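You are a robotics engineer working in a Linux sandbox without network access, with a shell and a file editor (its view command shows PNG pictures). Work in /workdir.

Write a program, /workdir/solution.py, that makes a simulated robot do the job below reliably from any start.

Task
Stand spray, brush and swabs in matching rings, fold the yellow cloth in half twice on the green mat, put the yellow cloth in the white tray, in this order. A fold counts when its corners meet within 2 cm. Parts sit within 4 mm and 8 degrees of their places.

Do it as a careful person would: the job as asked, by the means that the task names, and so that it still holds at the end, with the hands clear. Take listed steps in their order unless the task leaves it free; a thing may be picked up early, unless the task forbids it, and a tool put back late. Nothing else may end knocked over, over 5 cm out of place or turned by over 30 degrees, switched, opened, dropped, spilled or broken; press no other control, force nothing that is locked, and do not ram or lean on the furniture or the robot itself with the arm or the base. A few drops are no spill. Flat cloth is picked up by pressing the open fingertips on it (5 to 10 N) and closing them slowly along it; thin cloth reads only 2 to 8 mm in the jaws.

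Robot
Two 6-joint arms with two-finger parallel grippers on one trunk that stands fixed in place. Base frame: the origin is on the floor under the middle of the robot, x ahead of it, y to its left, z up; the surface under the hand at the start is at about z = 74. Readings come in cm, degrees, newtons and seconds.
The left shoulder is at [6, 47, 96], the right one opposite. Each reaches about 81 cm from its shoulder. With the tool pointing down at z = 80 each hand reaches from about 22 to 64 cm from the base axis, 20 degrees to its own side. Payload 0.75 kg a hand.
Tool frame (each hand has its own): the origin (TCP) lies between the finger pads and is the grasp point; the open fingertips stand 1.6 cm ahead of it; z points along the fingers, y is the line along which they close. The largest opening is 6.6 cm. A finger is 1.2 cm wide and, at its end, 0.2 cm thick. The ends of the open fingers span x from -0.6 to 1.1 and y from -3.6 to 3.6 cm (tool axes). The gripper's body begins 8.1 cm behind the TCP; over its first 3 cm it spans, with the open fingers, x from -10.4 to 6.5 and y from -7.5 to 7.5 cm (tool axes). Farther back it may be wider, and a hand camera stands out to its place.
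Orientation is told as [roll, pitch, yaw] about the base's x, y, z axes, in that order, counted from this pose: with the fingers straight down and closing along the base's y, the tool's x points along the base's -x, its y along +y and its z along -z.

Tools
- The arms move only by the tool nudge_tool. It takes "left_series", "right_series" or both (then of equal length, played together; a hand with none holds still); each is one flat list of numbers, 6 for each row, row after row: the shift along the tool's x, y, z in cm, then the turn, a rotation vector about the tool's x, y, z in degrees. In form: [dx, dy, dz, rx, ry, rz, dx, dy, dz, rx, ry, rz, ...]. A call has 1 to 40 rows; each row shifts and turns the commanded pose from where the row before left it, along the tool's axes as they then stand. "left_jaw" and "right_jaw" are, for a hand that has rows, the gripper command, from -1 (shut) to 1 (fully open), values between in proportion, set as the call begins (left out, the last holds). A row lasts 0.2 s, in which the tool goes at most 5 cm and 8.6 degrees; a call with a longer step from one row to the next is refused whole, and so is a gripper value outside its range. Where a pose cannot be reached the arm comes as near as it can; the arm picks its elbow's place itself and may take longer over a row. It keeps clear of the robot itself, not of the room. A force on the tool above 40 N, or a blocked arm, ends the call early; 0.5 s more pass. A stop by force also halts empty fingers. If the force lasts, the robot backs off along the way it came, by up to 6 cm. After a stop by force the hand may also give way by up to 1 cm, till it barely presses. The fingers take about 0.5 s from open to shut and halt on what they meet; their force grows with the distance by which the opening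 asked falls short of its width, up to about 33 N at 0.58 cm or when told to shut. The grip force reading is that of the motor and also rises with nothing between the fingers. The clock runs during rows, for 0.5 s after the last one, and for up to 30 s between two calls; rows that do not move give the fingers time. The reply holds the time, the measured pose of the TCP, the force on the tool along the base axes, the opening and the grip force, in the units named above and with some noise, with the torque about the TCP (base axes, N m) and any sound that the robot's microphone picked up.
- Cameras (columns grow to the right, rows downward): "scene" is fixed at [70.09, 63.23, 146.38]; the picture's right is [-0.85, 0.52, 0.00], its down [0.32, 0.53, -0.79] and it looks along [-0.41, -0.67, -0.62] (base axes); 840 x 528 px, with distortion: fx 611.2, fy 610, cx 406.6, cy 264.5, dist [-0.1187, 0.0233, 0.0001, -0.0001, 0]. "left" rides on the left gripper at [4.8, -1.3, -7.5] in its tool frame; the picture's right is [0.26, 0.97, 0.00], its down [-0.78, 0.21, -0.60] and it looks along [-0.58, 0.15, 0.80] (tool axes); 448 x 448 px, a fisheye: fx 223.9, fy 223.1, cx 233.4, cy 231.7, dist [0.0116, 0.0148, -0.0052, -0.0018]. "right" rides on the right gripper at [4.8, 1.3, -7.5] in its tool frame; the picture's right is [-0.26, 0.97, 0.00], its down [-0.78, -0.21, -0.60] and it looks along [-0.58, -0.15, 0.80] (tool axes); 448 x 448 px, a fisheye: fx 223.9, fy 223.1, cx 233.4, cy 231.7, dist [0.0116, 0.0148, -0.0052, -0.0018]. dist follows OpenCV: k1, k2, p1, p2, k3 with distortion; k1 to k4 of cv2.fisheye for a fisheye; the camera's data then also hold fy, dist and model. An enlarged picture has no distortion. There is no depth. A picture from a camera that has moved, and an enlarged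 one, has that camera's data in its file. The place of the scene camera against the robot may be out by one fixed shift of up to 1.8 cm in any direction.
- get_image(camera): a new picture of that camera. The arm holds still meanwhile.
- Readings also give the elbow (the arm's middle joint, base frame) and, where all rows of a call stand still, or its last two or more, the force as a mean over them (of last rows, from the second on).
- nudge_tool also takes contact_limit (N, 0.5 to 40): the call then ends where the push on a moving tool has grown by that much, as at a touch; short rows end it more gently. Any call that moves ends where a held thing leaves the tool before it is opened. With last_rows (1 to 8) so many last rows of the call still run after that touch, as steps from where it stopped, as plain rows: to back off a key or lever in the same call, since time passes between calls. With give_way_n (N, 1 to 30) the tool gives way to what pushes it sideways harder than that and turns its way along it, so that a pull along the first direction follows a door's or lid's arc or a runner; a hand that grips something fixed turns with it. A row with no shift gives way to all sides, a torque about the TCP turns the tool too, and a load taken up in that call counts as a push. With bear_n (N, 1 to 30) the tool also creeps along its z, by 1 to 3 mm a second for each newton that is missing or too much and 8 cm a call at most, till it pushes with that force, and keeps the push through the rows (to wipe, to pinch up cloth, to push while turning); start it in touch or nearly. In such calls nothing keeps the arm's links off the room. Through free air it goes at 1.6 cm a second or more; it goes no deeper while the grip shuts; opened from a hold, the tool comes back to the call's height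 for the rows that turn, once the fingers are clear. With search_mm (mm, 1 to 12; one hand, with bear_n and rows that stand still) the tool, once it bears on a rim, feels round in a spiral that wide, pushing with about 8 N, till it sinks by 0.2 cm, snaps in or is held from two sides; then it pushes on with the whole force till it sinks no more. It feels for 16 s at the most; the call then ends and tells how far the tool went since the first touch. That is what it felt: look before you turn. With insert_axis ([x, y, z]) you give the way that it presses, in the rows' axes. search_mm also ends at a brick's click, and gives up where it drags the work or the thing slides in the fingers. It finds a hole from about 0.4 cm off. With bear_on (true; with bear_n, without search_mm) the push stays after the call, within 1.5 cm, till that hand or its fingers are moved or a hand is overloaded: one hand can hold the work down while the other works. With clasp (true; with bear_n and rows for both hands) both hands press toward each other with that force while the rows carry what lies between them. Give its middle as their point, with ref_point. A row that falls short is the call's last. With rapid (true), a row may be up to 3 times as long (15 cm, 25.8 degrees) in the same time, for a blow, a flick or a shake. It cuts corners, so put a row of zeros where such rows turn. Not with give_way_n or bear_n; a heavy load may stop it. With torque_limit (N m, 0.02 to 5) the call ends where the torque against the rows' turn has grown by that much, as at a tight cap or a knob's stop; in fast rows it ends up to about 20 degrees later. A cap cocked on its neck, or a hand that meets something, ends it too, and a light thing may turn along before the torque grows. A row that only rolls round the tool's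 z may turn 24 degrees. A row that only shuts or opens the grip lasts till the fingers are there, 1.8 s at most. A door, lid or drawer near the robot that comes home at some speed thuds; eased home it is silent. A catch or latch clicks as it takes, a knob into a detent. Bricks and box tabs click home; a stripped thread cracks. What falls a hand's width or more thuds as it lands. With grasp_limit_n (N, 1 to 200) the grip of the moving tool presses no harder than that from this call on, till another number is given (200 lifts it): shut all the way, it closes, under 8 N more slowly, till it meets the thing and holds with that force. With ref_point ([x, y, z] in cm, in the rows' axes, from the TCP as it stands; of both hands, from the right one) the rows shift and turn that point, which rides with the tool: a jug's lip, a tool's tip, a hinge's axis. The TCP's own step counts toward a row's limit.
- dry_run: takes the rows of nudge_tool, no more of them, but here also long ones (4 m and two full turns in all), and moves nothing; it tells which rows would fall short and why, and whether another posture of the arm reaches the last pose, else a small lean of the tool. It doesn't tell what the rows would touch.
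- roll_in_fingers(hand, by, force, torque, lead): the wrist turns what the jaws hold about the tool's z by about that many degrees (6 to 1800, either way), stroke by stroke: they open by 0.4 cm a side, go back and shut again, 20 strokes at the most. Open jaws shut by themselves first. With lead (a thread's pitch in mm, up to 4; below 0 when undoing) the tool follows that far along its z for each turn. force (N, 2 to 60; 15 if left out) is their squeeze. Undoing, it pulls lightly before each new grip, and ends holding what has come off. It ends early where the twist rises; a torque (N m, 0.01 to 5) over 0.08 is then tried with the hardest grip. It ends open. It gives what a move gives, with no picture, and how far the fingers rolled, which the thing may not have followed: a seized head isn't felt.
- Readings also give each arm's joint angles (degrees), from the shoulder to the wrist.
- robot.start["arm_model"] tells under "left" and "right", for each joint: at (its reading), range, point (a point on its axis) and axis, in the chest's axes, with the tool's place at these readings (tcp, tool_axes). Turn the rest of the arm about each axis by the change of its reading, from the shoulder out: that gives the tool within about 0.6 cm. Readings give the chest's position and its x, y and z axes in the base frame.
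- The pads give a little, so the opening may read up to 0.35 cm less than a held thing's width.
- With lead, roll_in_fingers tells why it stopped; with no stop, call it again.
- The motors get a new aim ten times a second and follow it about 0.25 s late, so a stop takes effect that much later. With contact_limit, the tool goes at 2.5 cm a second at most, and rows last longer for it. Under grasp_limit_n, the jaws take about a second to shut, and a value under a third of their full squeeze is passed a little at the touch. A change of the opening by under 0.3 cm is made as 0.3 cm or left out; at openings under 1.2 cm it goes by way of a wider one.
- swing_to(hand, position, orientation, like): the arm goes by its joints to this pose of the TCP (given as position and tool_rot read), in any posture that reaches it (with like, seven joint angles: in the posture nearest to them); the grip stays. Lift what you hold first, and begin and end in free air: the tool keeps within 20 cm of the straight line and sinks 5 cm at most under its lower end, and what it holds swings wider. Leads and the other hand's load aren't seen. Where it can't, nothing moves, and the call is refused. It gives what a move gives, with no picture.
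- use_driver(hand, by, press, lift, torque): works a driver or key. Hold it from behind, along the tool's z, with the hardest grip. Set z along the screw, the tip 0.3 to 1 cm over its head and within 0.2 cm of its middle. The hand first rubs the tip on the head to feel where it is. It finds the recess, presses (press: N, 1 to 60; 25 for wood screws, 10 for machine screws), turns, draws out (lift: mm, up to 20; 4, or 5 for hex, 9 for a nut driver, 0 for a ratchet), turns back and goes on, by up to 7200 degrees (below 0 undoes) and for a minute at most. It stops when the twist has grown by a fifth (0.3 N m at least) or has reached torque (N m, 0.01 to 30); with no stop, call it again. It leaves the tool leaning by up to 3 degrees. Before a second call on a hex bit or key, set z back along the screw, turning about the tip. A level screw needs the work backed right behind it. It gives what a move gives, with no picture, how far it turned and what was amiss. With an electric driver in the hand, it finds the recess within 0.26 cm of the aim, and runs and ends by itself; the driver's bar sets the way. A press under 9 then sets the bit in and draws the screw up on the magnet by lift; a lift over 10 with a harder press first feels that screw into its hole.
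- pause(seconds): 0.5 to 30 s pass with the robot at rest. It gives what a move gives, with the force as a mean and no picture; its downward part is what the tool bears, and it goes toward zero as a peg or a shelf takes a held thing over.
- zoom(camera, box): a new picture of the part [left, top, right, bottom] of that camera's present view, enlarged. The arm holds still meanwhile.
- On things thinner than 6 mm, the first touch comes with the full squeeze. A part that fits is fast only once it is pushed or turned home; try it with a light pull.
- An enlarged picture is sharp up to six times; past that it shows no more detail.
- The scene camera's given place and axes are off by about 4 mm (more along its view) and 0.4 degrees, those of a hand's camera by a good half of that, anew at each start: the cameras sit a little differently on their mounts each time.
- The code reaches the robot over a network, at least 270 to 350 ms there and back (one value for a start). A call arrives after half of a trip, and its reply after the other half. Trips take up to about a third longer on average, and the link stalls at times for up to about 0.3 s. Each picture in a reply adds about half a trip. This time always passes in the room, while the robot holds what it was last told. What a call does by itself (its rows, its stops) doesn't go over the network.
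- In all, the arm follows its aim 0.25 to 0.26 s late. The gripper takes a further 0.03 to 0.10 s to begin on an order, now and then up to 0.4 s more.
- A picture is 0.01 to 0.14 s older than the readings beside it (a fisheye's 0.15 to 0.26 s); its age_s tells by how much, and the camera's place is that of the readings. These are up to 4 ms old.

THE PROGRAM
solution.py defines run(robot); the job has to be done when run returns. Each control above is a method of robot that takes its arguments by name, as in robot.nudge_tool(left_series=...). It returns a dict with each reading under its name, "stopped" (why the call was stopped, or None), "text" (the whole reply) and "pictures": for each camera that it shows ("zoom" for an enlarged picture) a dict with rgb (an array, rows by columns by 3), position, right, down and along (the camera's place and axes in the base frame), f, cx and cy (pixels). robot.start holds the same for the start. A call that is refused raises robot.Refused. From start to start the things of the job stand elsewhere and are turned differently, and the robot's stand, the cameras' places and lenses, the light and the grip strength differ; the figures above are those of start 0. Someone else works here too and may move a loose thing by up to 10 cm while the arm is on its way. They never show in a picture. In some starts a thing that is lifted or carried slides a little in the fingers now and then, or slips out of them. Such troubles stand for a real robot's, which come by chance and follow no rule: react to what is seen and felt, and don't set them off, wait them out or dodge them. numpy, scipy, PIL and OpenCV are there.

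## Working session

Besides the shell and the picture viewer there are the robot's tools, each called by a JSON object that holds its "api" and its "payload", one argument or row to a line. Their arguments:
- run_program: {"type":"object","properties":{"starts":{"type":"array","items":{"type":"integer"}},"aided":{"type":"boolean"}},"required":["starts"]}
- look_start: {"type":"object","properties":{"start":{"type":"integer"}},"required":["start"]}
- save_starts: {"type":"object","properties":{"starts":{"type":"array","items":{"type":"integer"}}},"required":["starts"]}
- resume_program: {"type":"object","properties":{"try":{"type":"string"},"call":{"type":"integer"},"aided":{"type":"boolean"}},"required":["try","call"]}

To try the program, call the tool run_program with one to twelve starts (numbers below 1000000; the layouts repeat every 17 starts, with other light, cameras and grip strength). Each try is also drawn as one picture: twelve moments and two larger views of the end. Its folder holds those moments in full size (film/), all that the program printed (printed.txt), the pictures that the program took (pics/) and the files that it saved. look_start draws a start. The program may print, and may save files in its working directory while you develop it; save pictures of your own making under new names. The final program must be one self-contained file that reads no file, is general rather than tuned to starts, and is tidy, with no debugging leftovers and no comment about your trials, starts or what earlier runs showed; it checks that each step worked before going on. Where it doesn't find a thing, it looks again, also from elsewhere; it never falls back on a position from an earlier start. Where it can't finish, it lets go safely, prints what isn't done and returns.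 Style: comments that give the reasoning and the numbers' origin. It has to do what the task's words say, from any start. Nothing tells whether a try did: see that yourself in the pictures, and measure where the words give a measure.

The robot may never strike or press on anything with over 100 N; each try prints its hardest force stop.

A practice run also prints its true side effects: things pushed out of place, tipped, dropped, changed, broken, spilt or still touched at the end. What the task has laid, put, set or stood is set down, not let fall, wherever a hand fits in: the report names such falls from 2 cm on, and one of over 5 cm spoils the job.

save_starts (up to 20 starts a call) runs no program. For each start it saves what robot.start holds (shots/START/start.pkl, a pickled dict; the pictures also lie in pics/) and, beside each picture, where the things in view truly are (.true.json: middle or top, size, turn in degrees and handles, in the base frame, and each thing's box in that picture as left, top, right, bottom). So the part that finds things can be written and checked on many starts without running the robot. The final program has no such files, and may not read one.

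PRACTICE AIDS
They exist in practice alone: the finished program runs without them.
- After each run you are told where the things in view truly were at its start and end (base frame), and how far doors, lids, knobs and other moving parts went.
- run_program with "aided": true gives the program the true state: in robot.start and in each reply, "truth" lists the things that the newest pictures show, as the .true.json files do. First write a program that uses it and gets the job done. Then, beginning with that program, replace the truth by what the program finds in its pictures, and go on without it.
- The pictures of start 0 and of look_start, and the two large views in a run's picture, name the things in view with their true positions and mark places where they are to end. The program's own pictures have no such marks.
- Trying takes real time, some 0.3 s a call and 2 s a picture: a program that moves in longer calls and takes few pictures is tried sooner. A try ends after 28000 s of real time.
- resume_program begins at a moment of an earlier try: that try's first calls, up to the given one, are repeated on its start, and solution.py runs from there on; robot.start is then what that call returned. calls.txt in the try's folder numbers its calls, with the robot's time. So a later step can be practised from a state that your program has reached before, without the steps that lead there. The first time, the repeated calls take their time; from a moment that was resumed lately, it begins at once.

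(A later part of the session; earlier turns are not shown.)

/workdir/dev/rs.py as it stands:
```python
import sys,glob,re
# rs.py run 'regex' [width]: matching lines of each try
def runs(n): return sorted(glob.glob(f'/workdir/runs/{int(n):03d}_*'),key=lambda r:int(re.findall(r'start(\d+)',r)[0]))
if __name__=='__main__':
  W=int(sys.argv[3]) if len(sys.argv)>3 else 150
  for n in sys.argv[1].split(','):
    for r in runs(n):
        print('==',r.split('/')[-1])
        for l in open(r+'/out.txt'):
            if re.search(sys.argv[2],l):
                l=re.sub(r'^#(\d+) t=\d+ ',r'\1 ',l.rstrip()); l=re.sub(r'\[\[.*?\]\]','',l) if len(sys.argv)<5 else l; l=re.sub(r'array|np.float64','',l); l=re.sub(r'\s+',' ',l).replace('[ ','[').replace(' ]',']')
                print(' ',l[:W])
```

```bash
cd /workdir; ls; ls src dev; wc -l src/*; python3 dev/rs.py 18 'phi|PINCHED|FOLD|  end|  open|TROUB|  at|text|bottom|hang|laid|TRAY' 260 k
```

```text
__pycache__
dev
pics
runs
shots
solution.py
src
start0
summ.py
dev:
cam.py
e1.py
e2.py
e3.py
e4.py
e5.py
e6.py
e7.py
fit.py
lib0.py
lib1.py
mk.sh
mont.py
ortho.py
rs.py
t1.py
t10.py
t2.py
t3.py
t4.py
t5.py
t6.py
t7.py
t8.py
t9.py
v.sh

src:
a_base.py
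b_rig.py
c_mat.py
d_solids.py
dbg.py
e_bench.py
f_items.py
g_cloth.py
mk.sh
old
x_fold.py
z_items.py
    168 src/a_base.py
    205 src/b_rig.py
    110 src/c_mat.py
    268 src/d_solids.py
     60 src/dbg.py
    119 src/e_bench.py
    233 src/f_items.py
    175 src/g_cloth.py
      2 src/mk.sh
      0 src/old
    153 src/x_fold.py
     12 src/z_items.py
   1505 total
== 018_start0
  0 {'phi': 48, 'd': 2.4, 'd2': 2.8, 'H': 11.5, 'iroll': -2.5, 'tr': 'spine'}
  31 PINCHED right 0 20 0.15 inset err [0.49 0.39 0.] drift [0.43 -0.29 -0.08]
  44 PINCHED left 0 0 0.17 inset err [-0.35 -0.03 0.] drift [0.11 0.14 -0.06]
  48 bottom left [-0.11 -0.1 0.] 0.17
  49 bottom right [0.59 -0.37 0.] 0.15
  52 bottom left None 0.17
  53 bottom right None 0.15
  55 at [0.16 0.09 -0.1] [-0.02 -0.05 0.14]
  56 end1 [[27.3, 21.1, 74.3], [29.1, -11.1, 74.3], [29.8, -9.0, 75.6], [29.1, 19.5, 75.2]] top 76.0 dL [1.8 -1.6 0.9] dR [0.7 2.1 1.3] dB [-1.8 32.2 0.] max 32.3
  62 open1 [[27.3, 21.1, 74.3], [29.1, -11.1, 74.3], [28.6, -10.2, 75.4], [28.8, 19.6, 75.2]] top 75.7 dL [1.5 -1.5 0.9] dR [-0.5 0.9 1.1] dB [-1.8 32.2 0.] max 32.3
  86 FOLD1 [[27.3, 21.1, 74.3], [29.1, -11.1, 74.3], [27.4, -11.1, 74.6], [27.2, 20.5, 75.1]] top 75.7 dL [-0.1 -0.6 0.8] dR [-1.7 0. 0.3] dB [-1.8 32.2 0.] max 32.3
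  96 text: None ["right hand out of reach, approached as far as the arm can: row 4 (row 4: the arm would meet the robot's body; short by 0.6 cm and 0.0 degrees)"]
  97 text: None ["right hand out of reach, approached as far as the arm can: row 1 (row 1: the arm would meet the robot's body; short by 0.0 cm and 0.0 degrees)"]
  102 PINCHED right 0 36 0.23 inset err [0.18 0.06 0.] drift [-0.43 0.33 -1.13]
  115 PINCHED left 0 0 0.19 inset err [-0.16 0.3 0.] drift [0.21 0.23 -0.]
  118 bottom left [0.11 -0.42 0.] 0.17
  119 bottom right [-0.21 -0.13 0.] 0.23
  122 bottom left [0.33 0.63 0.] 0.17
  123 bottom right None 0.23
  125 at [-0.34 -0.36 0.3] [0.31 -0.11 -0.]
  126 end2 [[30.0, -9.8, 76.4], [29.1, -11.1, 74.3], [27.3, -11.0, 74.6], [29.4, -10.0, 77.9]] top 77.9 dL [-0.6 -0.2 1.5] dR [-1.8 0.1 0.3] dB [0.9 1.3 2.1] max 4.0
  132 open2 [[31.3, -1.6, 75.1], [29.1, -11.1, 74.3], [27.3, -11.0, 74.6], [28.7, -12.7, 74.3]] top 77.7 dL [-2.6 -11.1 -0.8] dR [-1.8 0.1 0.3] dB [2.2 9.5 0.8] max 11.4
  133 text: None ['left hand out of reach, approached as far as the arm can: row 3 (row 3: the arm is stretched; short by 1.7 cm and 0.0 degrees)']
  134 text: None ['right hand out of reach, approached as far as the arm can: row 14 (row 14: the arm would meet the other arm; short by 0.8 cm and 6.0 degrees)']
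  136 text: None ['right hand out of reach, approached as far as the arm can: row 1 (row 1: the arm would meet the other arm; short by 0.6 cm and 2.0 degrees)']
  143 text: None ['right hand out of reach, approached as far as the arm can: row 2 (row 2: the arm would meet the other arm; short by 2.6 cm and 6.0 degrees)']
  144 text: None ['right hand out of reach, approached as far as the arm can: row 1 (row 1: the arm would meet the other arm; short by 0.9 cm and 0.0 degrees)']
  145 text: None ['right hand out of reach, approached as far as the arm can: row 1 (row 1: the arm would meet the other arm; short by 1.0 cm and 0.0 degrees)']
  146 text: None ['right hand out of reach, approached as far as the arm can: row 1 (row 1: the arm would meet the other arm; short by 1.0 cm and 0.0 degrees)']
  147 text: None ['right hand out of reach, approached as far as the arm can: row 1 (row 1: the arm would meet the other arm; short by 1.1 cm and 0.0 degrees)']
  148 text: None ['right hand out of reach, approached as far as the arm can: row 1 (row 1: the arm would meet the other arm; short by 2.9 cm and 0.0 degrees)', 'the left wrist leant on something, up to 8 N']
  150 text: None ['right hand out of reach, approached as far as the arm can: row 1 (row 1: the arm would meet the other arm; short by 0.8 cm and 6.0 degrees)']
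  154 text: None ["right hand out of reach, approached as far as the arm can: row 2 (row 2: the arm would meet the robot's body; short by 0.3 cm and 0.0 degrees)"]
  155 text: None ["right hand out of reach, approached as far as the arm can: row 1 (row 1: the arm would meet the robot's body; short by 2.3 cm and 0.0 degrees)"]
  156 text: None ["right hand out of reach, approached as far as the arm can: row 1 (row 1: the arm would meet the robot's body; short by 2.5 cm and 0.0 degrees)"]
  157 text: None ['right hand out of reach, approached as far as the arm can: row 15 (row 15: joint 6 at its end (1 is at the shoulder); short by 0.5 cm and 4.0 degrees)']
  160 text: None ['left hand out of reach, approached as far as the arm can: row 1 (row 1: the arm is stretched; short by 0.6 cm and 1.0 degrees)']
  165 FOLD2 [[31.3, -1.6, 75.1], [29.1, -11.1, 74.3], [27.3, -11.0, 74.6], [28.7, -12.7, 74.3]] top 77.7 dL [-2.6 -11.1 -0.8] dR [-1.8 0.1 0.3] dB [2.2 9.5 0.8] max 11.4
  166 text: None ['left hand out of reach, approached as far as the arm can: row 1 (row 1: the arm is stretched; short by 1.6 cm and 1.0 degrees)']
  186 text: None ['right hand out of reach, approached as far as the arm can: row 8 (row 8: the arm would meet the other arm; short by 0.6 cm and 1.0 degrees)']
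  188 text: None ['right hand out of reach, approached as far as the arm can: row 1 (row 1: the arm would meet the other arm; short by 1.8 cm and 1.0 degrees)']
  190 text: None ['right hand out of reach, approached as far as the arm can: row 1 (row 1: the arm would meet the other arm; short by 0.7 cm and 0.0 degrees)']
  191 text: None ["right hand out of reach, approached as far as the arm can: row 1 (row 1: the arm would meet the robot's body; short by 0.0 cm and 0.0 degrees)"]
  197 PINCHED right 0 4 0.0 inset err [7.55 -12.54 0.] drift [-0.01 0.01 -2.94]
  200 text: None ['right hand out of reach, approached as far as the arm can: row 8 (row 8: the arm is stretched; short by 1.0 cm and 1.0 degrees)']
  202 text: None ['right hand out of reach, approached as far as the arm can: row 5 (row 5: the arm would meet the other arm; short by 0.7 cm and 0.0 degrees)']
  204 text: None ['right hand out of reach, approached as far as the arm can: row 1 (row 1: the arm would meet the other arm; short by 1.0 cm and 1.0 degrees)']
  205 text: None ["right hand out of reach, approached as far as the arm can: row 1 (row 1: the arm would meet the robot's body; short by 0.0 cm and 0.0 degrees)"]
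  207 text: None ["right hand out of reach, approached as far as the arm can: row 2 (row 2: the arm would meet the robot's body; short by 0.2 cm and 0.0 degrees)"]
  211 PINCHED right 1 34 0.0 inset err [3.49 -5.8 0.] drift [0.02 -0.05 -1.81]
  213 text: None ['right hand out of reach, approached as far as the arm can: row 2 (row 2: the arm is stretched; short by 0.3 cm and 0.0 degrees)']
  214 text: None ['right hand out of reach, approached as far as the arm can: row 1 (row 1: the arm is stretched; short by 2.4 cm and 0.0 degrees)']
  222 text: None ["right hand out of reach, approached as far as the arm can: row 2 (row 2: the arm would meet the robot's body; short by 0.3 cm and 0.0 degrees)", 'the left forearm leant on something, up to 4 N']
  223 text: stopped in row 1 (left hand): the arm was blocked (forearm on the other arm); the commanded pose is now the measured one ["right hand out of reach, approached as far as the arm can: row 1 (row 1: the arm would meet the robot's body; short by 0.2 cm a
  224 text: None ['the left forearm leant on something, up to 5 N', 'stops so far: 1']
  225 text: None ['stops so far: 1']
  225 PINCHED right 2 46 0.0 inset err [-0.08 0.24 0.] drift [-0.31 0.71 -0.92]
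  226 text: None ['the left forearm leant on something, up to 5 N', 'stops so far: 1']
  227 text: None ['stops so far: 1']
  227 TROUBLE Traceback (most recent call last):
   t = pinch(F, R, rim, normals, out, d, 4); hang = span - d
== 018_start24
  0 {'phi': 48, 'd': 2.4, 'd2': 3.4, 'H': 11.5, 'iroll': -2.5, 'tr': 'spine'}
  31 PINCHED right 0 22 0.19 inset err [0.4 0.28 0.] drift [0.41 -0.37 -0.05]
  44 PINCHED left 0 4 0.15 inset err [0.13 -0.23 0.] drift [0.28 0.2 -0.02]
  47 bottom left [0.53 0.07 0.] 0.15
  48 bottom right [0.29 -0.39 0.] 0.19
  51 bottom left None 0.15
  52 bottom right None 0.19
  54 at [0.03 -0.01 -0.23] [-0.02 0.13 0.16]
  55 end1 [[28.9, 21.8, 74.3], [29.6, -10.4, 74.3], [30.5, -8.3, 75.9], [30.4, 20.3, 74.8]] top 76.2 dL [1.5 -1.5 0.5] dR [0.9 2.1 1.6] dB [-0.7 32.2 0.] max 32.2
  61 open1 [[28.9, 21.8, 74.3], [29.6, -10.4, 74.3], [29.2, -9.8, 75.2], [30.6, 20.3, 75.2]] top 75.7 dL [1.7 -1.5 0.9] dR [-0.4 0.6 0.9] dB [-0.7 32.2 0.] max 32.2
  85 FOLD1 [[28.9, 21.8, 74.3], [29.7, -10.4, 74.3], [28.4, -10.6, 74.3], [29.1, 21.1, 75.4]] top 75.7 dL [0.2 -0.7 1.1] dR [-1.3 -0.2 0.] dB [-0.8 32.2 0.] max 32.4
  96 text: None ['right hand out of reach, approached as far as the arm can: row 2 (row 2: joint 2 at its end (1 is at the shoulder); short by 0.0 cm and 0.0 degrees)']
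  102 PINCHED right 0 42 0.24 inset err [0.12 0.17 0.] drift [-0.58 0.36 0.01]
  116 PINCHED left 0 0 0.24 inset err [0.1 0.13 0.] drift [0.27 0.17 -0.]
  119 bottom left [-0.5 -1.1 0.] 0.24
  120 bottom right [-1.14 0.73 0.] 0.24
  123 bottom left [-0.23 0.68 0.] 0.26
  124 bottom right None 0.24
  126 at [-0.24 -0.28 0.11] [0.25 0.02 0.18]
  127 end2 [[30.9, -8.6, 75.5], [29.6, -10.4, 74.3], [28.0, -10.3, 74.5], [30.5, -9.2, 77.2]] top 77.3 dL [-0.4 -0.6 1.7] dR [-1.6 0.1 0.2] dB [1.3 1.8 1.2] max 3.8
  133 open2 [[30.2, -10.8, 76.2], [29.6, -10.4, 74.3], [27.9, -10.2, 74.5], [30.3, -11.1, 74.4]] top 76.8 dL [0.1 -0.3 -1.8] dR [-1.7 0.2 0.2] dB [0.6 -0.4 1.9] max 2.9
  162 FOLD2 [[29.8, -12.9, 75.5], [29.6, -10.4, 74.3], [27.6, -10.3, 74.5], [31.0, -11.5, 74.3]] top 76.2 dL [1.2 1.4 -1.2] dR [-2. 0.1 0.2] dB [0.2 -2.5 1.2] max 3.6
  182 PINCHED right 0 0 0.31 inset err [0.02 0.2 0.] drift [-0.47 0.32 -0.]
  187 hang 0.31 [[33.8, -37.7, 80.5], [36.1, -34.5, 81.0], [33.9, -35.5, 81.0], [35.8, -37.0, 80.0]]
  189 laid [[32.0, -35.6, 77.0], [35.3, -34.8, 74.5], [31.9, -34.9, 74.9], [33.1, -36.0, 75.3]] top 77.9 dL [1.1 -0.4 -1.7] dR [-3.4 -0.1 0.4] dB [-3.3 -0.8 2.5] max 4.2
  193 TRAY [[32.0, -35.9, 77.0], [35.3, -34.8, 74.5], [31.8, -34.9, 74.9], [33.1, -35.9, 75.2]] top 77.9 dL [1.1 0. -1.8] dR [-3.5 -0.1 0.4] dB [-3.3 -1.1 2.5] max 4.3
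== 018_start38
  0 {'phi': 48, 'd': 2.4, 'd2': 2.8, 'H': 11.5, 'iroll': -2.5, 'tr': 'open'}
  31 PINCHED right 0 18 0.19 inset err [0.22 -0.03 0.] drift [0.32 -0.21 -0.04]
  44 PINCHED left 0 2 0.06 inset err [-0.06 0.21 0.] drift [0.45 0.45 -0.01]
  47 text: None ['left hand out of reach, approached as far as the arm can: row 4 (row 4: the arm is stretched; short by 1.0 cm and 0.0 degrees)']
  57 PINCHED left 1 6 0.09 inset err [-0.19 0.03 0.] drift [0.32 0.25 -0.03]
  70 PINCHED left 2 8 0.15 inset err [0.21 -0.1 0.] drift [0.04 0.09 -0.11]
  73 bottom left [0.53 -0.16 0.] 0.12
  74 bottom right [0.88 -0.33 0.] 0.19
  77 bottom left None 0.15
  78 bottom right None 0.19
  80 at [0.06 0.02 0.21] [0.22 -0.06 0.19]
  81 end1 [[28.4, 19.7, 74.3], [29.6, -12.6, 74.3], [31.2, -11.1, 75.6], [29.6, 17.6, 75.4]] top 77.0 dL [1.2 -2.1 1.1] dR [1.6 1.5 1.3] dB [-1.2 32.3 0.] max 32.3
  87 open1 [[28.4, 19.7, 74.3], [29.6, -12.6, 74.3], [33.0, -11.3, 76.4], [29.3, 17.5, 77.0]] top 77.0 dL [0.9 -2.2 2.7] dR [3.4 1.3 2.1] dB [-1.2 32.3 0.] max 32.3
  111 FOLD1 [[28.4, 19.7, 74.3], [29.6, -12.6, 74.3], [34.0, -11.7, 74.7], [26.8, 18.1, 76.1]] top 76.8 dL [-1.6 -1.6 1.8] dR [4.4 0.9 0.4] dB [-1.2 32.3 0.] max 32.3
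  119 text: None ["right hand out of reach, approached as far as the arm can: row 3 (row 3: the arm would meet the robot's body; short by 0.4 cm and 0.0 degrees)"]
  121 text: None ["right hand out of reach, approached as far as the arm can: row 1 (row 1: the arm would meet the robot's body; short by 0.4 cm and 0.0 degrees)"]
  122 text: None ["right hand out of reach, approached as far as the arm can: row 1 (row 1: the arm would meet the robot's body; short by 0.0 cm and 0.0 degrees)"]
  127 PINCHED right 0 30 0.0 inset err [0.12 0.02 0.] drift [-0.33 -0.03 -2.2]
  140 PINCHED right 1 30 0.15 inset err [-0.28 -0.3 0.] drift [-0.51 0.16 -0.17]
  149 text: None ["right hand out of reach, approached as far as the arm can: row 1 (row 1: the arm would meet the robot's body; short by 0.0 cm and 0.0 degrees)"]
  154 PINCHED right 2 34 0.19 inset err [-0.02 0.05 0.] drift [-0.25 0.16 -0.41]
  167 PINCHED left 0 0 0.19 inset err [0.16 -0.05 0.] drift [0.28 0.35 0.02]
  170 bottom left [0.23 -0.86 0.] 0.19
  171 bottom right [-0.37 0.32 0.] 0.15
  174 bottom left [0.4 0.54 0.] 0.19
  175 bottom right None 0.15
  177 at [-0.12 0.1 0.18] [0.13 -0.09 0.09]
  178 end2 [[39.9, -1.3, 75.5], [29.6, -12.6, 74.3], [34.3, -11.4, 74.7], [30.5, -10.9, 77.8]] top 78.0 dL [-9.4 -9.6 2.3] dR [4.7 1.2 0.4] dB [10.3 11.3 1.2] max 15.3
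  184 open2 [[39.3, -1.4, 75.3], [29.6, -12.6, 74.3], [34.3, -11.3, 74.8], [28.2, -13.1, 74.3]] top 78.0 dL [-11.1 -11.7 -1.] dR [4.7 1.3 0.5] dB [9.7 11.2 1.] max 16.2
  185 text: None ['left hand out of reach, approached as far as the arm can: row 2 (row 2: joint 2 at its end (1 is at the shoulder); short by 1.2 cm and 0.0 degrees)']
  186 text: None ['right hand out of reach, approached as far as the arm can: row 7 (row 7: the arm would meet the other arm; short by 0.5 cm and 6.0 degrees)']
  188 text: None ['right hand out of reach, approached as far as the arm can: row 1 (row 1: the arm would meet the other arm; short by 0.7 cm and 3.0 degrees)']
  195 text: None ['right hand out of reach, approached as far as the arm can: row 7 (row 7: joint 6 at its end (1 is at the shoulder); short by 1.3 cm and 6.0 degrees)']
  196 text: None ['right hand out of reach, approached as far as the arm can: row 7 (row 7: joint 6 at its end (1 is at the shoulder); short by 0.2 cm and 7.0 degrees)']
  198 text: None ['right hand out of reach, approached as far as the arm can: row 1 (row 1: joint 6 at its end (1 is at the shoulder); short by 0.3 cm and 6.0 degrees)']
  199 text: None ['right hand out of reach, approached as far as the arm can: row 5 (row 5: joint 6 at its end (1 is at the shoulder); short by 0.0 cm and 0.0 degrees)']
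  205 text: None ['right hand out of reach, approached as far as the arm can: row 13 (row 13: the arm is stretched; short by 0.7 cm and 2.0 degrees)']
  206 text: None ['left hand out of reach, approached as far as the arm can: row 1 (row 1: joint 2 at its end (1 is at the shoulder); short by 0.8 cm and 0.0 degrees)']
  211 FOLD2 [[39.3, -1.4, 75.3], [29.6, -12.6, 74.3], [34.3, -11.3, 74.8], [28.2, -13.1, 74.3]] top 78.0 dL [-11.1 -11.7 -1.] dR [4.7 1.3 0.5] dB [9.7 11.2 1.] max 16.2
< truncated lines 194-225 >
... row 9 (row 9: the arm is stretched; short by 0.5 cm and 1.0 degrees)']
  44 PINCHED left 0 2 0.13 inset err [-0.17 0.08 0.] drift [0.28 0.45 -0.08]
  47 bottom left [-0.19 0.33 0.] 0.11
  48 bottom right [-0.06 -0.24 0.] 0.19
  51 bottom left None 0.11
  52 bottom right None 0.19
  54 at [0.16 0.11 0.06] [0.03 0.03 0.07]
  55 end1 [[27.8, 21.3, 74.3], [28.9, -10.9, 74.3], [30.1, -8.7, 74.7], [29.4, 19.7, 75.7]] top 75.7 dL [1.6 -1.6 1.4] dR [1.2 2.2 0.4] dB [-1.1 32.2 0.] max 32.2
  61 open1 [[27.8, 21.3, 74.3], [28.9, -10.9, 74.3], [29.6, -9.9, 75.4], [29.0, 20.4, 74.8]] top 75.7 dL [1.2 -0.9 0.5] dR [0.7 1. 1.1] dB [-1.1 32.2 0.] max 32.2
  85 FOLD1 [[27.8, 21.3, 74.3], [28.9, -10.9, 74.3], [29.3, -10.7, 74.8], [29.0, 20.6, 74.7]] top 75.7 dL [1.2 -0.7 0.4] dR [0.4 0.2 0.5] dB [-1.1 32.2 0.] max 32.2
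  95 text: None ["right hand out of reach, approached as far as the arm can: row 4 (row 4: the arm would meet the robot's body; short by 0.5 cm and 0.0 degrees)"]
  96 text: None ["right hand out of reach, approached as far as the arm can: row 1 (row 1: the arm would meet the robot's body; short by 0.0 cm and 0.0 degrees)"]
  102 PINCHED right 0 38 0.65 inset err [-0.09 0.05 0.] drift [-0.5 0.39 -0.74]
  117 PINCHED left 0 0 0.27 inset err [0.38 -0.07 0.] drift [0.08 0. -0.03]
  120 bottom left [0.44 0.37 0.] 0.27
  121 bottom right [-0.39 0.56 0.] 0.23
  124 bottom left [0.18 0.49 0.] 0.25
  125 bottom right None 0.21
  127 at [-0.07 -0.22 0.48] [-0.05 0.04 -0.1]
  128 end2 [[31.1, -7.9, 76.1], [28.8, -9.9, 74.3], [29.6, -9.9, 74.5], [31.1, -8.0, 76.1]] top 77.9 dL [0. -0.1 0.] dR [0.8 0. 0.2] dB [2.3 2. 1.8] max 3.5
  134 open2 [[30.4, -11.3, 74.3], [28.8, -9.9, 74.3], [29.6, -9.9, 74.6], [31.0, -10.9, 74.5]] top 77.8 dL [0.6 0.4 0.2] dR [0.8 0. 0.3] dB [1.6 -1.4 0.] max 2.4
  135 text: None ['left hand out of reach, approached as far as the arm can: row 3 (row 3: the arm is stretched; short by 0.7 cm and 0.0 degrees)']
  136 text: None ['right hand out of reach, approached as far as the arm can: row 13 (row 13: the arm would meet the other arm; short by 0.6 cm and 4.0 degrees)']
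  138 text: None ['right hand out of reach, approached as far as the arm can: row 1 (row 1: the arm would meet the other arm; short by 0.6 cm and 2.0 degrees)']
  146 text: None ['right hand out of reach, approached as far as the arm can: row 1 (row 1: the arm would meet the other arm; short by 0.6 cm and 1.0 degrees)']
  147 text: None ['right hand out of reach, approached as far as the arm can: row 1 (row 1: the arm would meet the other arm; short by 1.1 cm and 0.0 degrees)']
  148 text: None ['right hand out of reach, approached as far as the arm can: row 1 (row 1: the arm would meet the other arm; short by 1.0 cm and 0.0 degrees)']
  149 text: None ['right hand out of reach, approached as far as the arm can: row 1 (row 1: the arm would meet the other arm; short by 1.0 cm and 0.0 degrees)']
  150 text: None ['right hand out of reach, approached as far as the arm can: row 1 (row 1: the arm would meet the other arm; short by 1.0 cm and 0.0 degrees)']
  151 text: None ['right hand out of reach, approached as far as the arm can: row 1 (row 1: the arm would meet the other arm; short by 2.9 cm and 0.0 degrees)']
  153 text: None ['right hand out of reach, approached as far as the arm can: row 1 (row 1: the arm would meet the other arm; short by 0.6 cm and 6.0 degrees)']
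  157 text: None ["right hand out of reach, approached as far as the arm can: row 2 (row 2: the arm would meet the robot's body; short by 0.5 cm and 0.0 degrees)"]
  158 text: None ["right hand out of reach, approached as far as the arm can: row 1 (row 1: the arm would meet the robot's body; short by 2.4 cm and 0.0 degrees)"]
  159 text: None ["right hand out of reach, approached as far as the arm can: row 1 (row 1: the arm would meet the robot's body; short by 2.6 cm and 0.0 degrees)"]
  160 text: None ["right hand out of reach, approached as far as the arm can: row 1 (row 1: the arm would meet the robot's body; short by 2.8 cm and 0.0 degrees)"]
  161 text: stopped in row 9 (right hand): the force on the tool passed its limit at 40 N (the readings are from after the stop) (hand on the other arm); the commanded pose is now the measured one ['stops so far: 1, the hardest at 40 N', 'stopped in row 9 (right
  162 text: None ['stops so far: 1, the hardest at 40 N']
  163 text: None ['left hand out of reach, approached as far as the arm can: row 3 (row 3: the arm is stretched; short by 0.5 cm and 1.0 degrees)', 'stops so far: 1, the hardest at 40 N']
  168 FOLD2 [[30.4, -11.3, 74.3], [28.8, -9.9, 74.3], [29.6, -9.9, 74.6], [31.0, -10.9, 74.5]] top 77.8 dL [0.6 0.4 0.2] dR [0.8 0. 0.3] dB [1.6 -1.4 0.] max 2.4
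  169 text: None ['stops so far: 1, the hardest at 40 N']
  171 text: None ['stops so far: 1, the hardest at 40 N']
  174 text: None ['stops so far: 1, the hardest at 40 N']
  177 text: None ['stops so far: 1, the hardest at 40 N']
  180 text: None ['stops so far: 1, the hardest at 40 N']
  183 text: None ['stops so far: 1, the hardest at 40 N']
  186 text: None ['stops so far: 1, the hardest at 40 N']
  189 text: None ['stops so far: 1, the hardest at 40 N']
  191 text: None ['stops so far: 1, the hardest at 40 N']
  193 text: None ['stops so far: 1, the hardest at 40 N']
  194 text: None ['stops so far: 1, the hardest at 40 N']
  196 text: None ['stops so far: 1, the hardest at 40 N']
  197 text: None ['stops so far: 1, the hardest at 40 N']
  198 text: None ['stops so far: 1, the hardest at 40 N']
  199 text: None ['stops so far: 1, the hardest at 40 N']
  200 text: None ['stops so far: 1, the hardest at 40 N']
  200 PINCHED right 0 0 0.0 inset err [0.07 0.34 0.] drift [-0.04 0.15 -1.65]
  201 text: None ['stops so far: 1, the hardest at 40 N']
  202 text: None ['stops so far: 1, the hardest at 40 N']
  203 text: None ['stops so far: 1, the hardest at 40 N']
  204 text: None ['stops so far: 1, the hardest at 40 N']
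  205 text: None ['stops so far: 1, the hardest at 40 N']
  207 text: None ['stops so far: 1, the hardest at 40 N']
  209 text: None ['stops so far: 1, the hardest at 40 N']
  210 text: None ['stops so far: 1, the hardest at 40 N']
  212 text: None ['stops so far: 1, the hardest at 40 N']
  213 text: None ['stops so far: 1, the hardest at 40 N']
  214 text: None ['stops so far: 1, the hardest at 40 N']
  215 text: None ['stops so far: 1, the hardest at 40 N']
  216 text: None ['stops so far: 1, the hardest at 40 N']
  216 PINCHED right 1 0 0.0 inset err [-0.1 0.06 0.] drift [0.01 0.08 -1.71]
  217 text: None ['stops so far: 1, the hardest at 40 N']
  218 text: None ['stops so far: 1, the hardest at 40 N']
  219 text: None ['stops so far: 1, the hardest at 40 N']
  220 text: None ['stops so far: 1, the hardest at 40 N']
  221 text: None ['stops so far: 1, the hardest at 40 N']
  223 text: None ['stops so far: 1, the hardest at 40 N']
  225 text: None ['stops so far: 1, the hardest at 40 N']
  226 text: None ['stops so far: 1, the hardest at 40 N']
  228 text: None ['stops so far: 1, the hardest at 40 N']
  229 text: None ['stops so far: 1, the hardest at 40 N']
  230 text: None ['stops so far: 1, the hardest at 40 N']
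  231 text: None ['stops so far: 1, the hardest at 40 N']
  232 text: None ['stops so far: 1, the hardest at 40 N']
  232 PINCHED right 2 0 0.0 inset err [0.08 -0.03 0.] drift [-0.02 0.09 -1.69]
  233 text: None ['stops so far: 1, the hardest at 40 N']
  234 text: None ['stops so far: 1, the hardest at 40 N']
  235 text: None ['stops so far: 1, the hardest at 40 N']
  236 text: None ['stops so far: 1, the hardest at 40 N']
  236 TROUBLE Traceback (most recent call last):
   t = pinch(F, R, rim, normals, out, d, 4); hang = span - d
== 018_start70
  0 {'phi': 48, 'd': 2.4, 'd2': 2.8, 'H': 11.5, 'iroll': -2.5, 'tr': 'corner'}
  31 PINCHED right 0 14 0.0 inset err [0.19 0.02 0.] drift [0.23 -0.2 -0.11]
  44 PINCHED right 1 14 0.16 inset err [0.25 -0.02 0.] drift [0.3 -0.26 -0.04]
  46 text: None ['left hand out of reach, approached as far as the arm can: row 10 (row 10: the arm is stretched; short by 0.7 cm and 1.0 degrees)']
  56 PINCHED left 0 14 0.14 inset err [0.43 -0.16 0.] drift [0.44 0.57 -0.06]
  60 bottom left [0.09 -0.59 0.] 0.11
  61 bottom right [1.02 -0.86 0.] 0.16
  64 bottom left None 0.11
  65 bottom right None 0.16
  67 at [0.08 -0.1 -0.01] [-0.23 -0.14 0.11]
  68 end1 [[29.0, 16.6, 74.4], [29.6, -15.7, 74.3], [30.6, -14.4, 77.0], [30.1, 14.8, 75.3]] top 77.0 dL [1.1 -1.8 0.9] dR [1. 1.3 2.7] dB [-0.6 32.3 0.1] max 32.3
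  74 open1 [[29.0, 16.6, 74.4], [29.6, -15.6, 74.3], [28.5, -16.0, 74.8], [27.8, 14.9, 74.9]] top 75.7 dL [-1.2 -1.7 0.5] dR [-1.1 -0.4 0.5] dB [-0.6 32.2 0.1] max 32.6
  98 FOLD1 [[29.0, 16.6, 74.4], [29.6, -15.6, 74.3], [28.3, -16.3, 74.3], [27.6, 15.0, 75.0]] top 75.7 dL [-1.4 -1.6 0.6] dR [-1.3 -0.7 0.] dB [-0.6 32.2 0.1] max 32.9
  108 text: None ["right hand out of reach, approached as far as the arm can: row 4 (row 4: the arm would meet the robot's body; short by 0.6 cm and 0.0 degrees)"]
  109 text: None ["right hand out of reach, approached as far as the arm can: row 1 (row 1: the arm would meet the robot's body; short by 0.0 cm and 0.0 degrees)"]
  114 PINCHED right 0 30 0.24 inset err [0.04 0.01 0.] drift [-0.22 0.12 -1.42]
  128 PINCHED left 0 0 0.3 inset err [0.3 0.07 0.] drift [0.18 0.12 0.01]
  131 bottom left [-0.08 0.67 0.] 0.27
  132 bottom right [-0.91 0.92 0.] 0.24
  135 bottom left None 0.27
  136 bottom right None 0.24
  138 at [0.1 -0.13 0.12] [0.08 -0.09 -0.07]
  139 end2 [[42.9, -4.4, 77.6], [29.6, -15.6, 74.3], [27.8, -15.5, 74.3], [30.5, -13.7, 76.0]] top 77.9 dL [-12.4 -9.3 -1.6] dR [-1.8 0.1 0.] dB [13.3 11.2 3.3] max 19.0
  145 open2 [[42.4, -3.9, 77.4], [29.6, -15.6, 74.3], [27.8, -15.5, 74.3], [29.6, -16.3, 75.9]] top 77.8 dL [-12.8 -12.4 -1.5] dR [-1.8 0.1 0.] dB [12.8 11.7 3.1] max 18.9
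  172 FOLD2 [[39.1, -6.7, 75.9], [29.6, -15.6, 74.3], [27.7, -15.6, 74.3], [28.6, -18.0, 75.7]] top 78.0 dL [-10.5 -11.3 -0.2] dR [-1.9 0. 0.] dB [9.5 8.9 1.6] max 15.4
  189 PINCHED right 0 0 0.16 inset err [0.02 -0.08 0.] drift [0.02 0.07 -0.05]
  203 PINCHED right 1 0 0.16 inset err [-0.11 0.48 0.] drift [-0.08 0.02 -0.09]
  217 PINCHED right 2 0 0.16 inset err [0.15 -0.06 0.] drift [0.02 0.14 -0.12]
  219 TROUBLE Traceback (most recent call last):
   t = pinch(F, R, rim, normals, out, d, 4); hang = span - d
== 018_start100
  0 {'phi': 48, 'd': 2.4, 'd2': 3.4, 'H': 11.5, 'iroll': -2.5, 'tr': 'corner'}
  31 PINCHED right 0 12 0.04 inset err [-0.53 -0.29 0.] drift [0.26 -0.16 -0.03]
  44 PINCHED right 1 12 0.0 inset err [-0.19 0. 0.] drift [0.36 -0.28 -0.02]
  57 PINCHED right 2 14 0.15 inset err [0.22 0.3 0.] drift [0.27 -0.19 -0.09]
  69 PINCHED left 0 12 0.0 inset err [-0.14 0.23 0.] drift [0.28 0.25 -0.05]
  82 PINCHED left 1 12 0.18 inset err [-0.25 0. 0.] drift [0.38 0.35 -0.04]
  85 bottom left [0.21 0.23 0.] 0.15
  86 bottom right [0.56 -0.36 0.] 0.15
  89 bottom left None 0.15
  90 bottom right None 0.15
  92 at [0. -0.1 -0.01] [0.11 -0.26 0.06]
  93 end1 [[28.9, 17.7, 74.3], [29.0, -14.6, 74.3], [30.7, -13.0, 75.3], [30.3, 15.3, 75.7]] top 76.0 dL [1.4 -2.4 1.4] dR [1.7 1.6 1.] dB [-0.1 32.3 0.] max 32.3
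  99 open1 [[28.9, 17.7, 74.4], [29.0, -14.7, 74.3], [33.1, -11.9, 75.1], [30.1, 16.4, 76.7]] top 76.7 dL [1.2 -1.3 2.3] dR [4.1 2.8 0.8] dB [-0.1 32.4 0.1] max 32.4
  123 FOLD1 [[28.9, 17.7, 74.3], [29.0, -14.6, 74.3], [33.2, -11.9, 74.8], [26.2, 17.4, 75.1]] top 76.7 dL [-2.7 -0.3 0.8] dR [4.2 2.7 0.5] dB [-0.1 32.3 0.] max 32.3
  133 text: None ["right hand out of reach, approached as far as the arm can: row 4 (row 4: the arm would meet the robot's body; short by 0.5 cm and 0.0 degrees)"]
  134 text: None ["right hand out of reach, approached as far as the arm can: row 1 (row 1: the arm would meet the robot's body; short by 0.0 cm and 0.0 degrees)"]
  140 PINCHED right 0 30 0.22 inset err [0.05 0.26 0.] drift [-0.89 0.63 -1.29]
  155 PINCHED left 0 0 0.26 inset err [0.46 0.28 0.] drift [0.27 0.23 0.01]
  158 bottom left [0.07 -1.11 0.] 0.22
  159 bottom right [-0.32 0.19 0.] 0.18
  162 bottom left None 0.26
  163 bottom right None 0.18
  165 text: None ['left hand out of reach, approached as far as the arm can: row 6 (row 6: the arm would meet the other arm; short by 0.7 cm and 0.0 degrees)']
  165 at [-0. 1.72 2.7] [-0.4 1.23 3.37]
  166 end2 [[37.3, -8.4, 74.6], [29.1, -14.5, 74.3], [33.2, -11.8, 74.5], [31.7, -10.8, 79.2]] top 81.6 dL [-5.6 -2.4 4.6] dR [4.1 2.7 0.2] dB [8.2 6.1 0.3] max 10.2
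  167 text: None ['right hand out of reach, approached as far as the arm can: row 1 (row 1: the arm would meet the other arm; short by 1.7 cm and 2.0 degrees)']
  172 open2 [[37.3, -8.5, 74.6], [29.1, -14.5, 74.3], [33.2, -11.8, 74.5], [29.7, -20.8, 75.3]] top 77.7 dL [-7.6 -12.3 0.7] dR [4.1 2.7 0.2] dB [8.2 6. 0.3] max 14.5
  201 FOLD2 [[36.2, -8.5, 74.6], [29.1, -14.5, 74.3], [32.7, -12.4, 74.6], [29.7, -20.8, 75.3]] top 77.8 dL [-6.5 -12.3 0.7] dR [3.6 2.1 0.3] dB [7.1 6. 0.3] max 13.9
  218 PINCHED right 0 0 0.26 inset err [-0.04 0.04 0.] drift [0.08 0.11 -0.16]
  222 hang 0.26 [[50.1, -23.5, 76.1], [31.9, -15.1, 75.8], [36.6, -19.8, 74.3], [46.1, -26.1, 100.3]]
  224 laid [[51.1, -24.0, 76.5], [31.9, -15.7, 76.3], [36.6, -19.9, 74.3], [32.4, -39.5, 77.2]] top 80.1 dL [-18.7 -15.5 0.7] dR [4.7 -4.2 -2.] dB [19.2 -8.3 0.2] max 24.3
  228 TRAY [[51.0, -23.9, 76.3], [31.9, -15.7, 76.3], [36.6, -19.9, 74.3], [30.5, -40.8, 76.3]] top 80.1 dL [-20.5 -16.9 0.] dR [4.7 -4.2 -2.] dB [19.1 -8.2 0.] max 26.6
== 018_start105
  0 {'phi': 48, 'd': 2.4, 'd2': 2.8, 'H': 11.5, 'iroll': -1, 'tr': 'spine'}
  76 text: stopped in row 2 (right hand): the held thing left the tool; the commanded pose is now the measured one ['stopped in row 2 (right hand): the held thing left the tool; the commanded pose is now the measured one']
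== 018_start128
  0 {'phi': 48, 'd': 2.4, 'd2': 3.4, 'H': 11.5, 'iroll': -1, 'tr': 'spine'}
== 018_start141
  0 {'phi': 48, 'd': 2.4, 'd2': 2.8, 'H': 11.5, 'iroll': -1, 'tr': 'open'}
  43 text: None ['left hand out of reach, approached as far as the arm can: row 10 (row 10: the arm is stretched; short by 0.3 cm and 0.0 degrees)']
== 018_start153
  0 {'phi': 48, 'd': 2.4, 'd2': 3.4, 'H': 11.5, 'iroll': -1, 'tr': 'open'}
== 018_start177
  0 {'phi': 48, 'd': 2.4, 'd2': 2.8, 'H': 11.5, 'iroll': -1, 'tr': 'corner'}
  40 text: None ['left hand out of reach, approached as far as the arm can: row 10 (row 10: the arm is stretched; short by 0.3 cm and 0.0 degrees)']
  79 text: None ['left hand out of reach, approached as far as the arm can: row 4 (row 4: the arm is stretched; short by 0.9 cm and 0.0 degrees)']
== 018_start191
  0 {'phi': 48, 'd': 2.4, 'd2': 3.4, 'H': 11.5, 'iroll': -1, 'tr': 'corner'}
  41 text: None ['left hand out of reach, approached as far as the arm can: row 11 (row 11: joint 2, 3 at its end (1 is at the shoulder); short by 2.8 cm and 1.0 degrees)']wc: src/old: Is a directory
```

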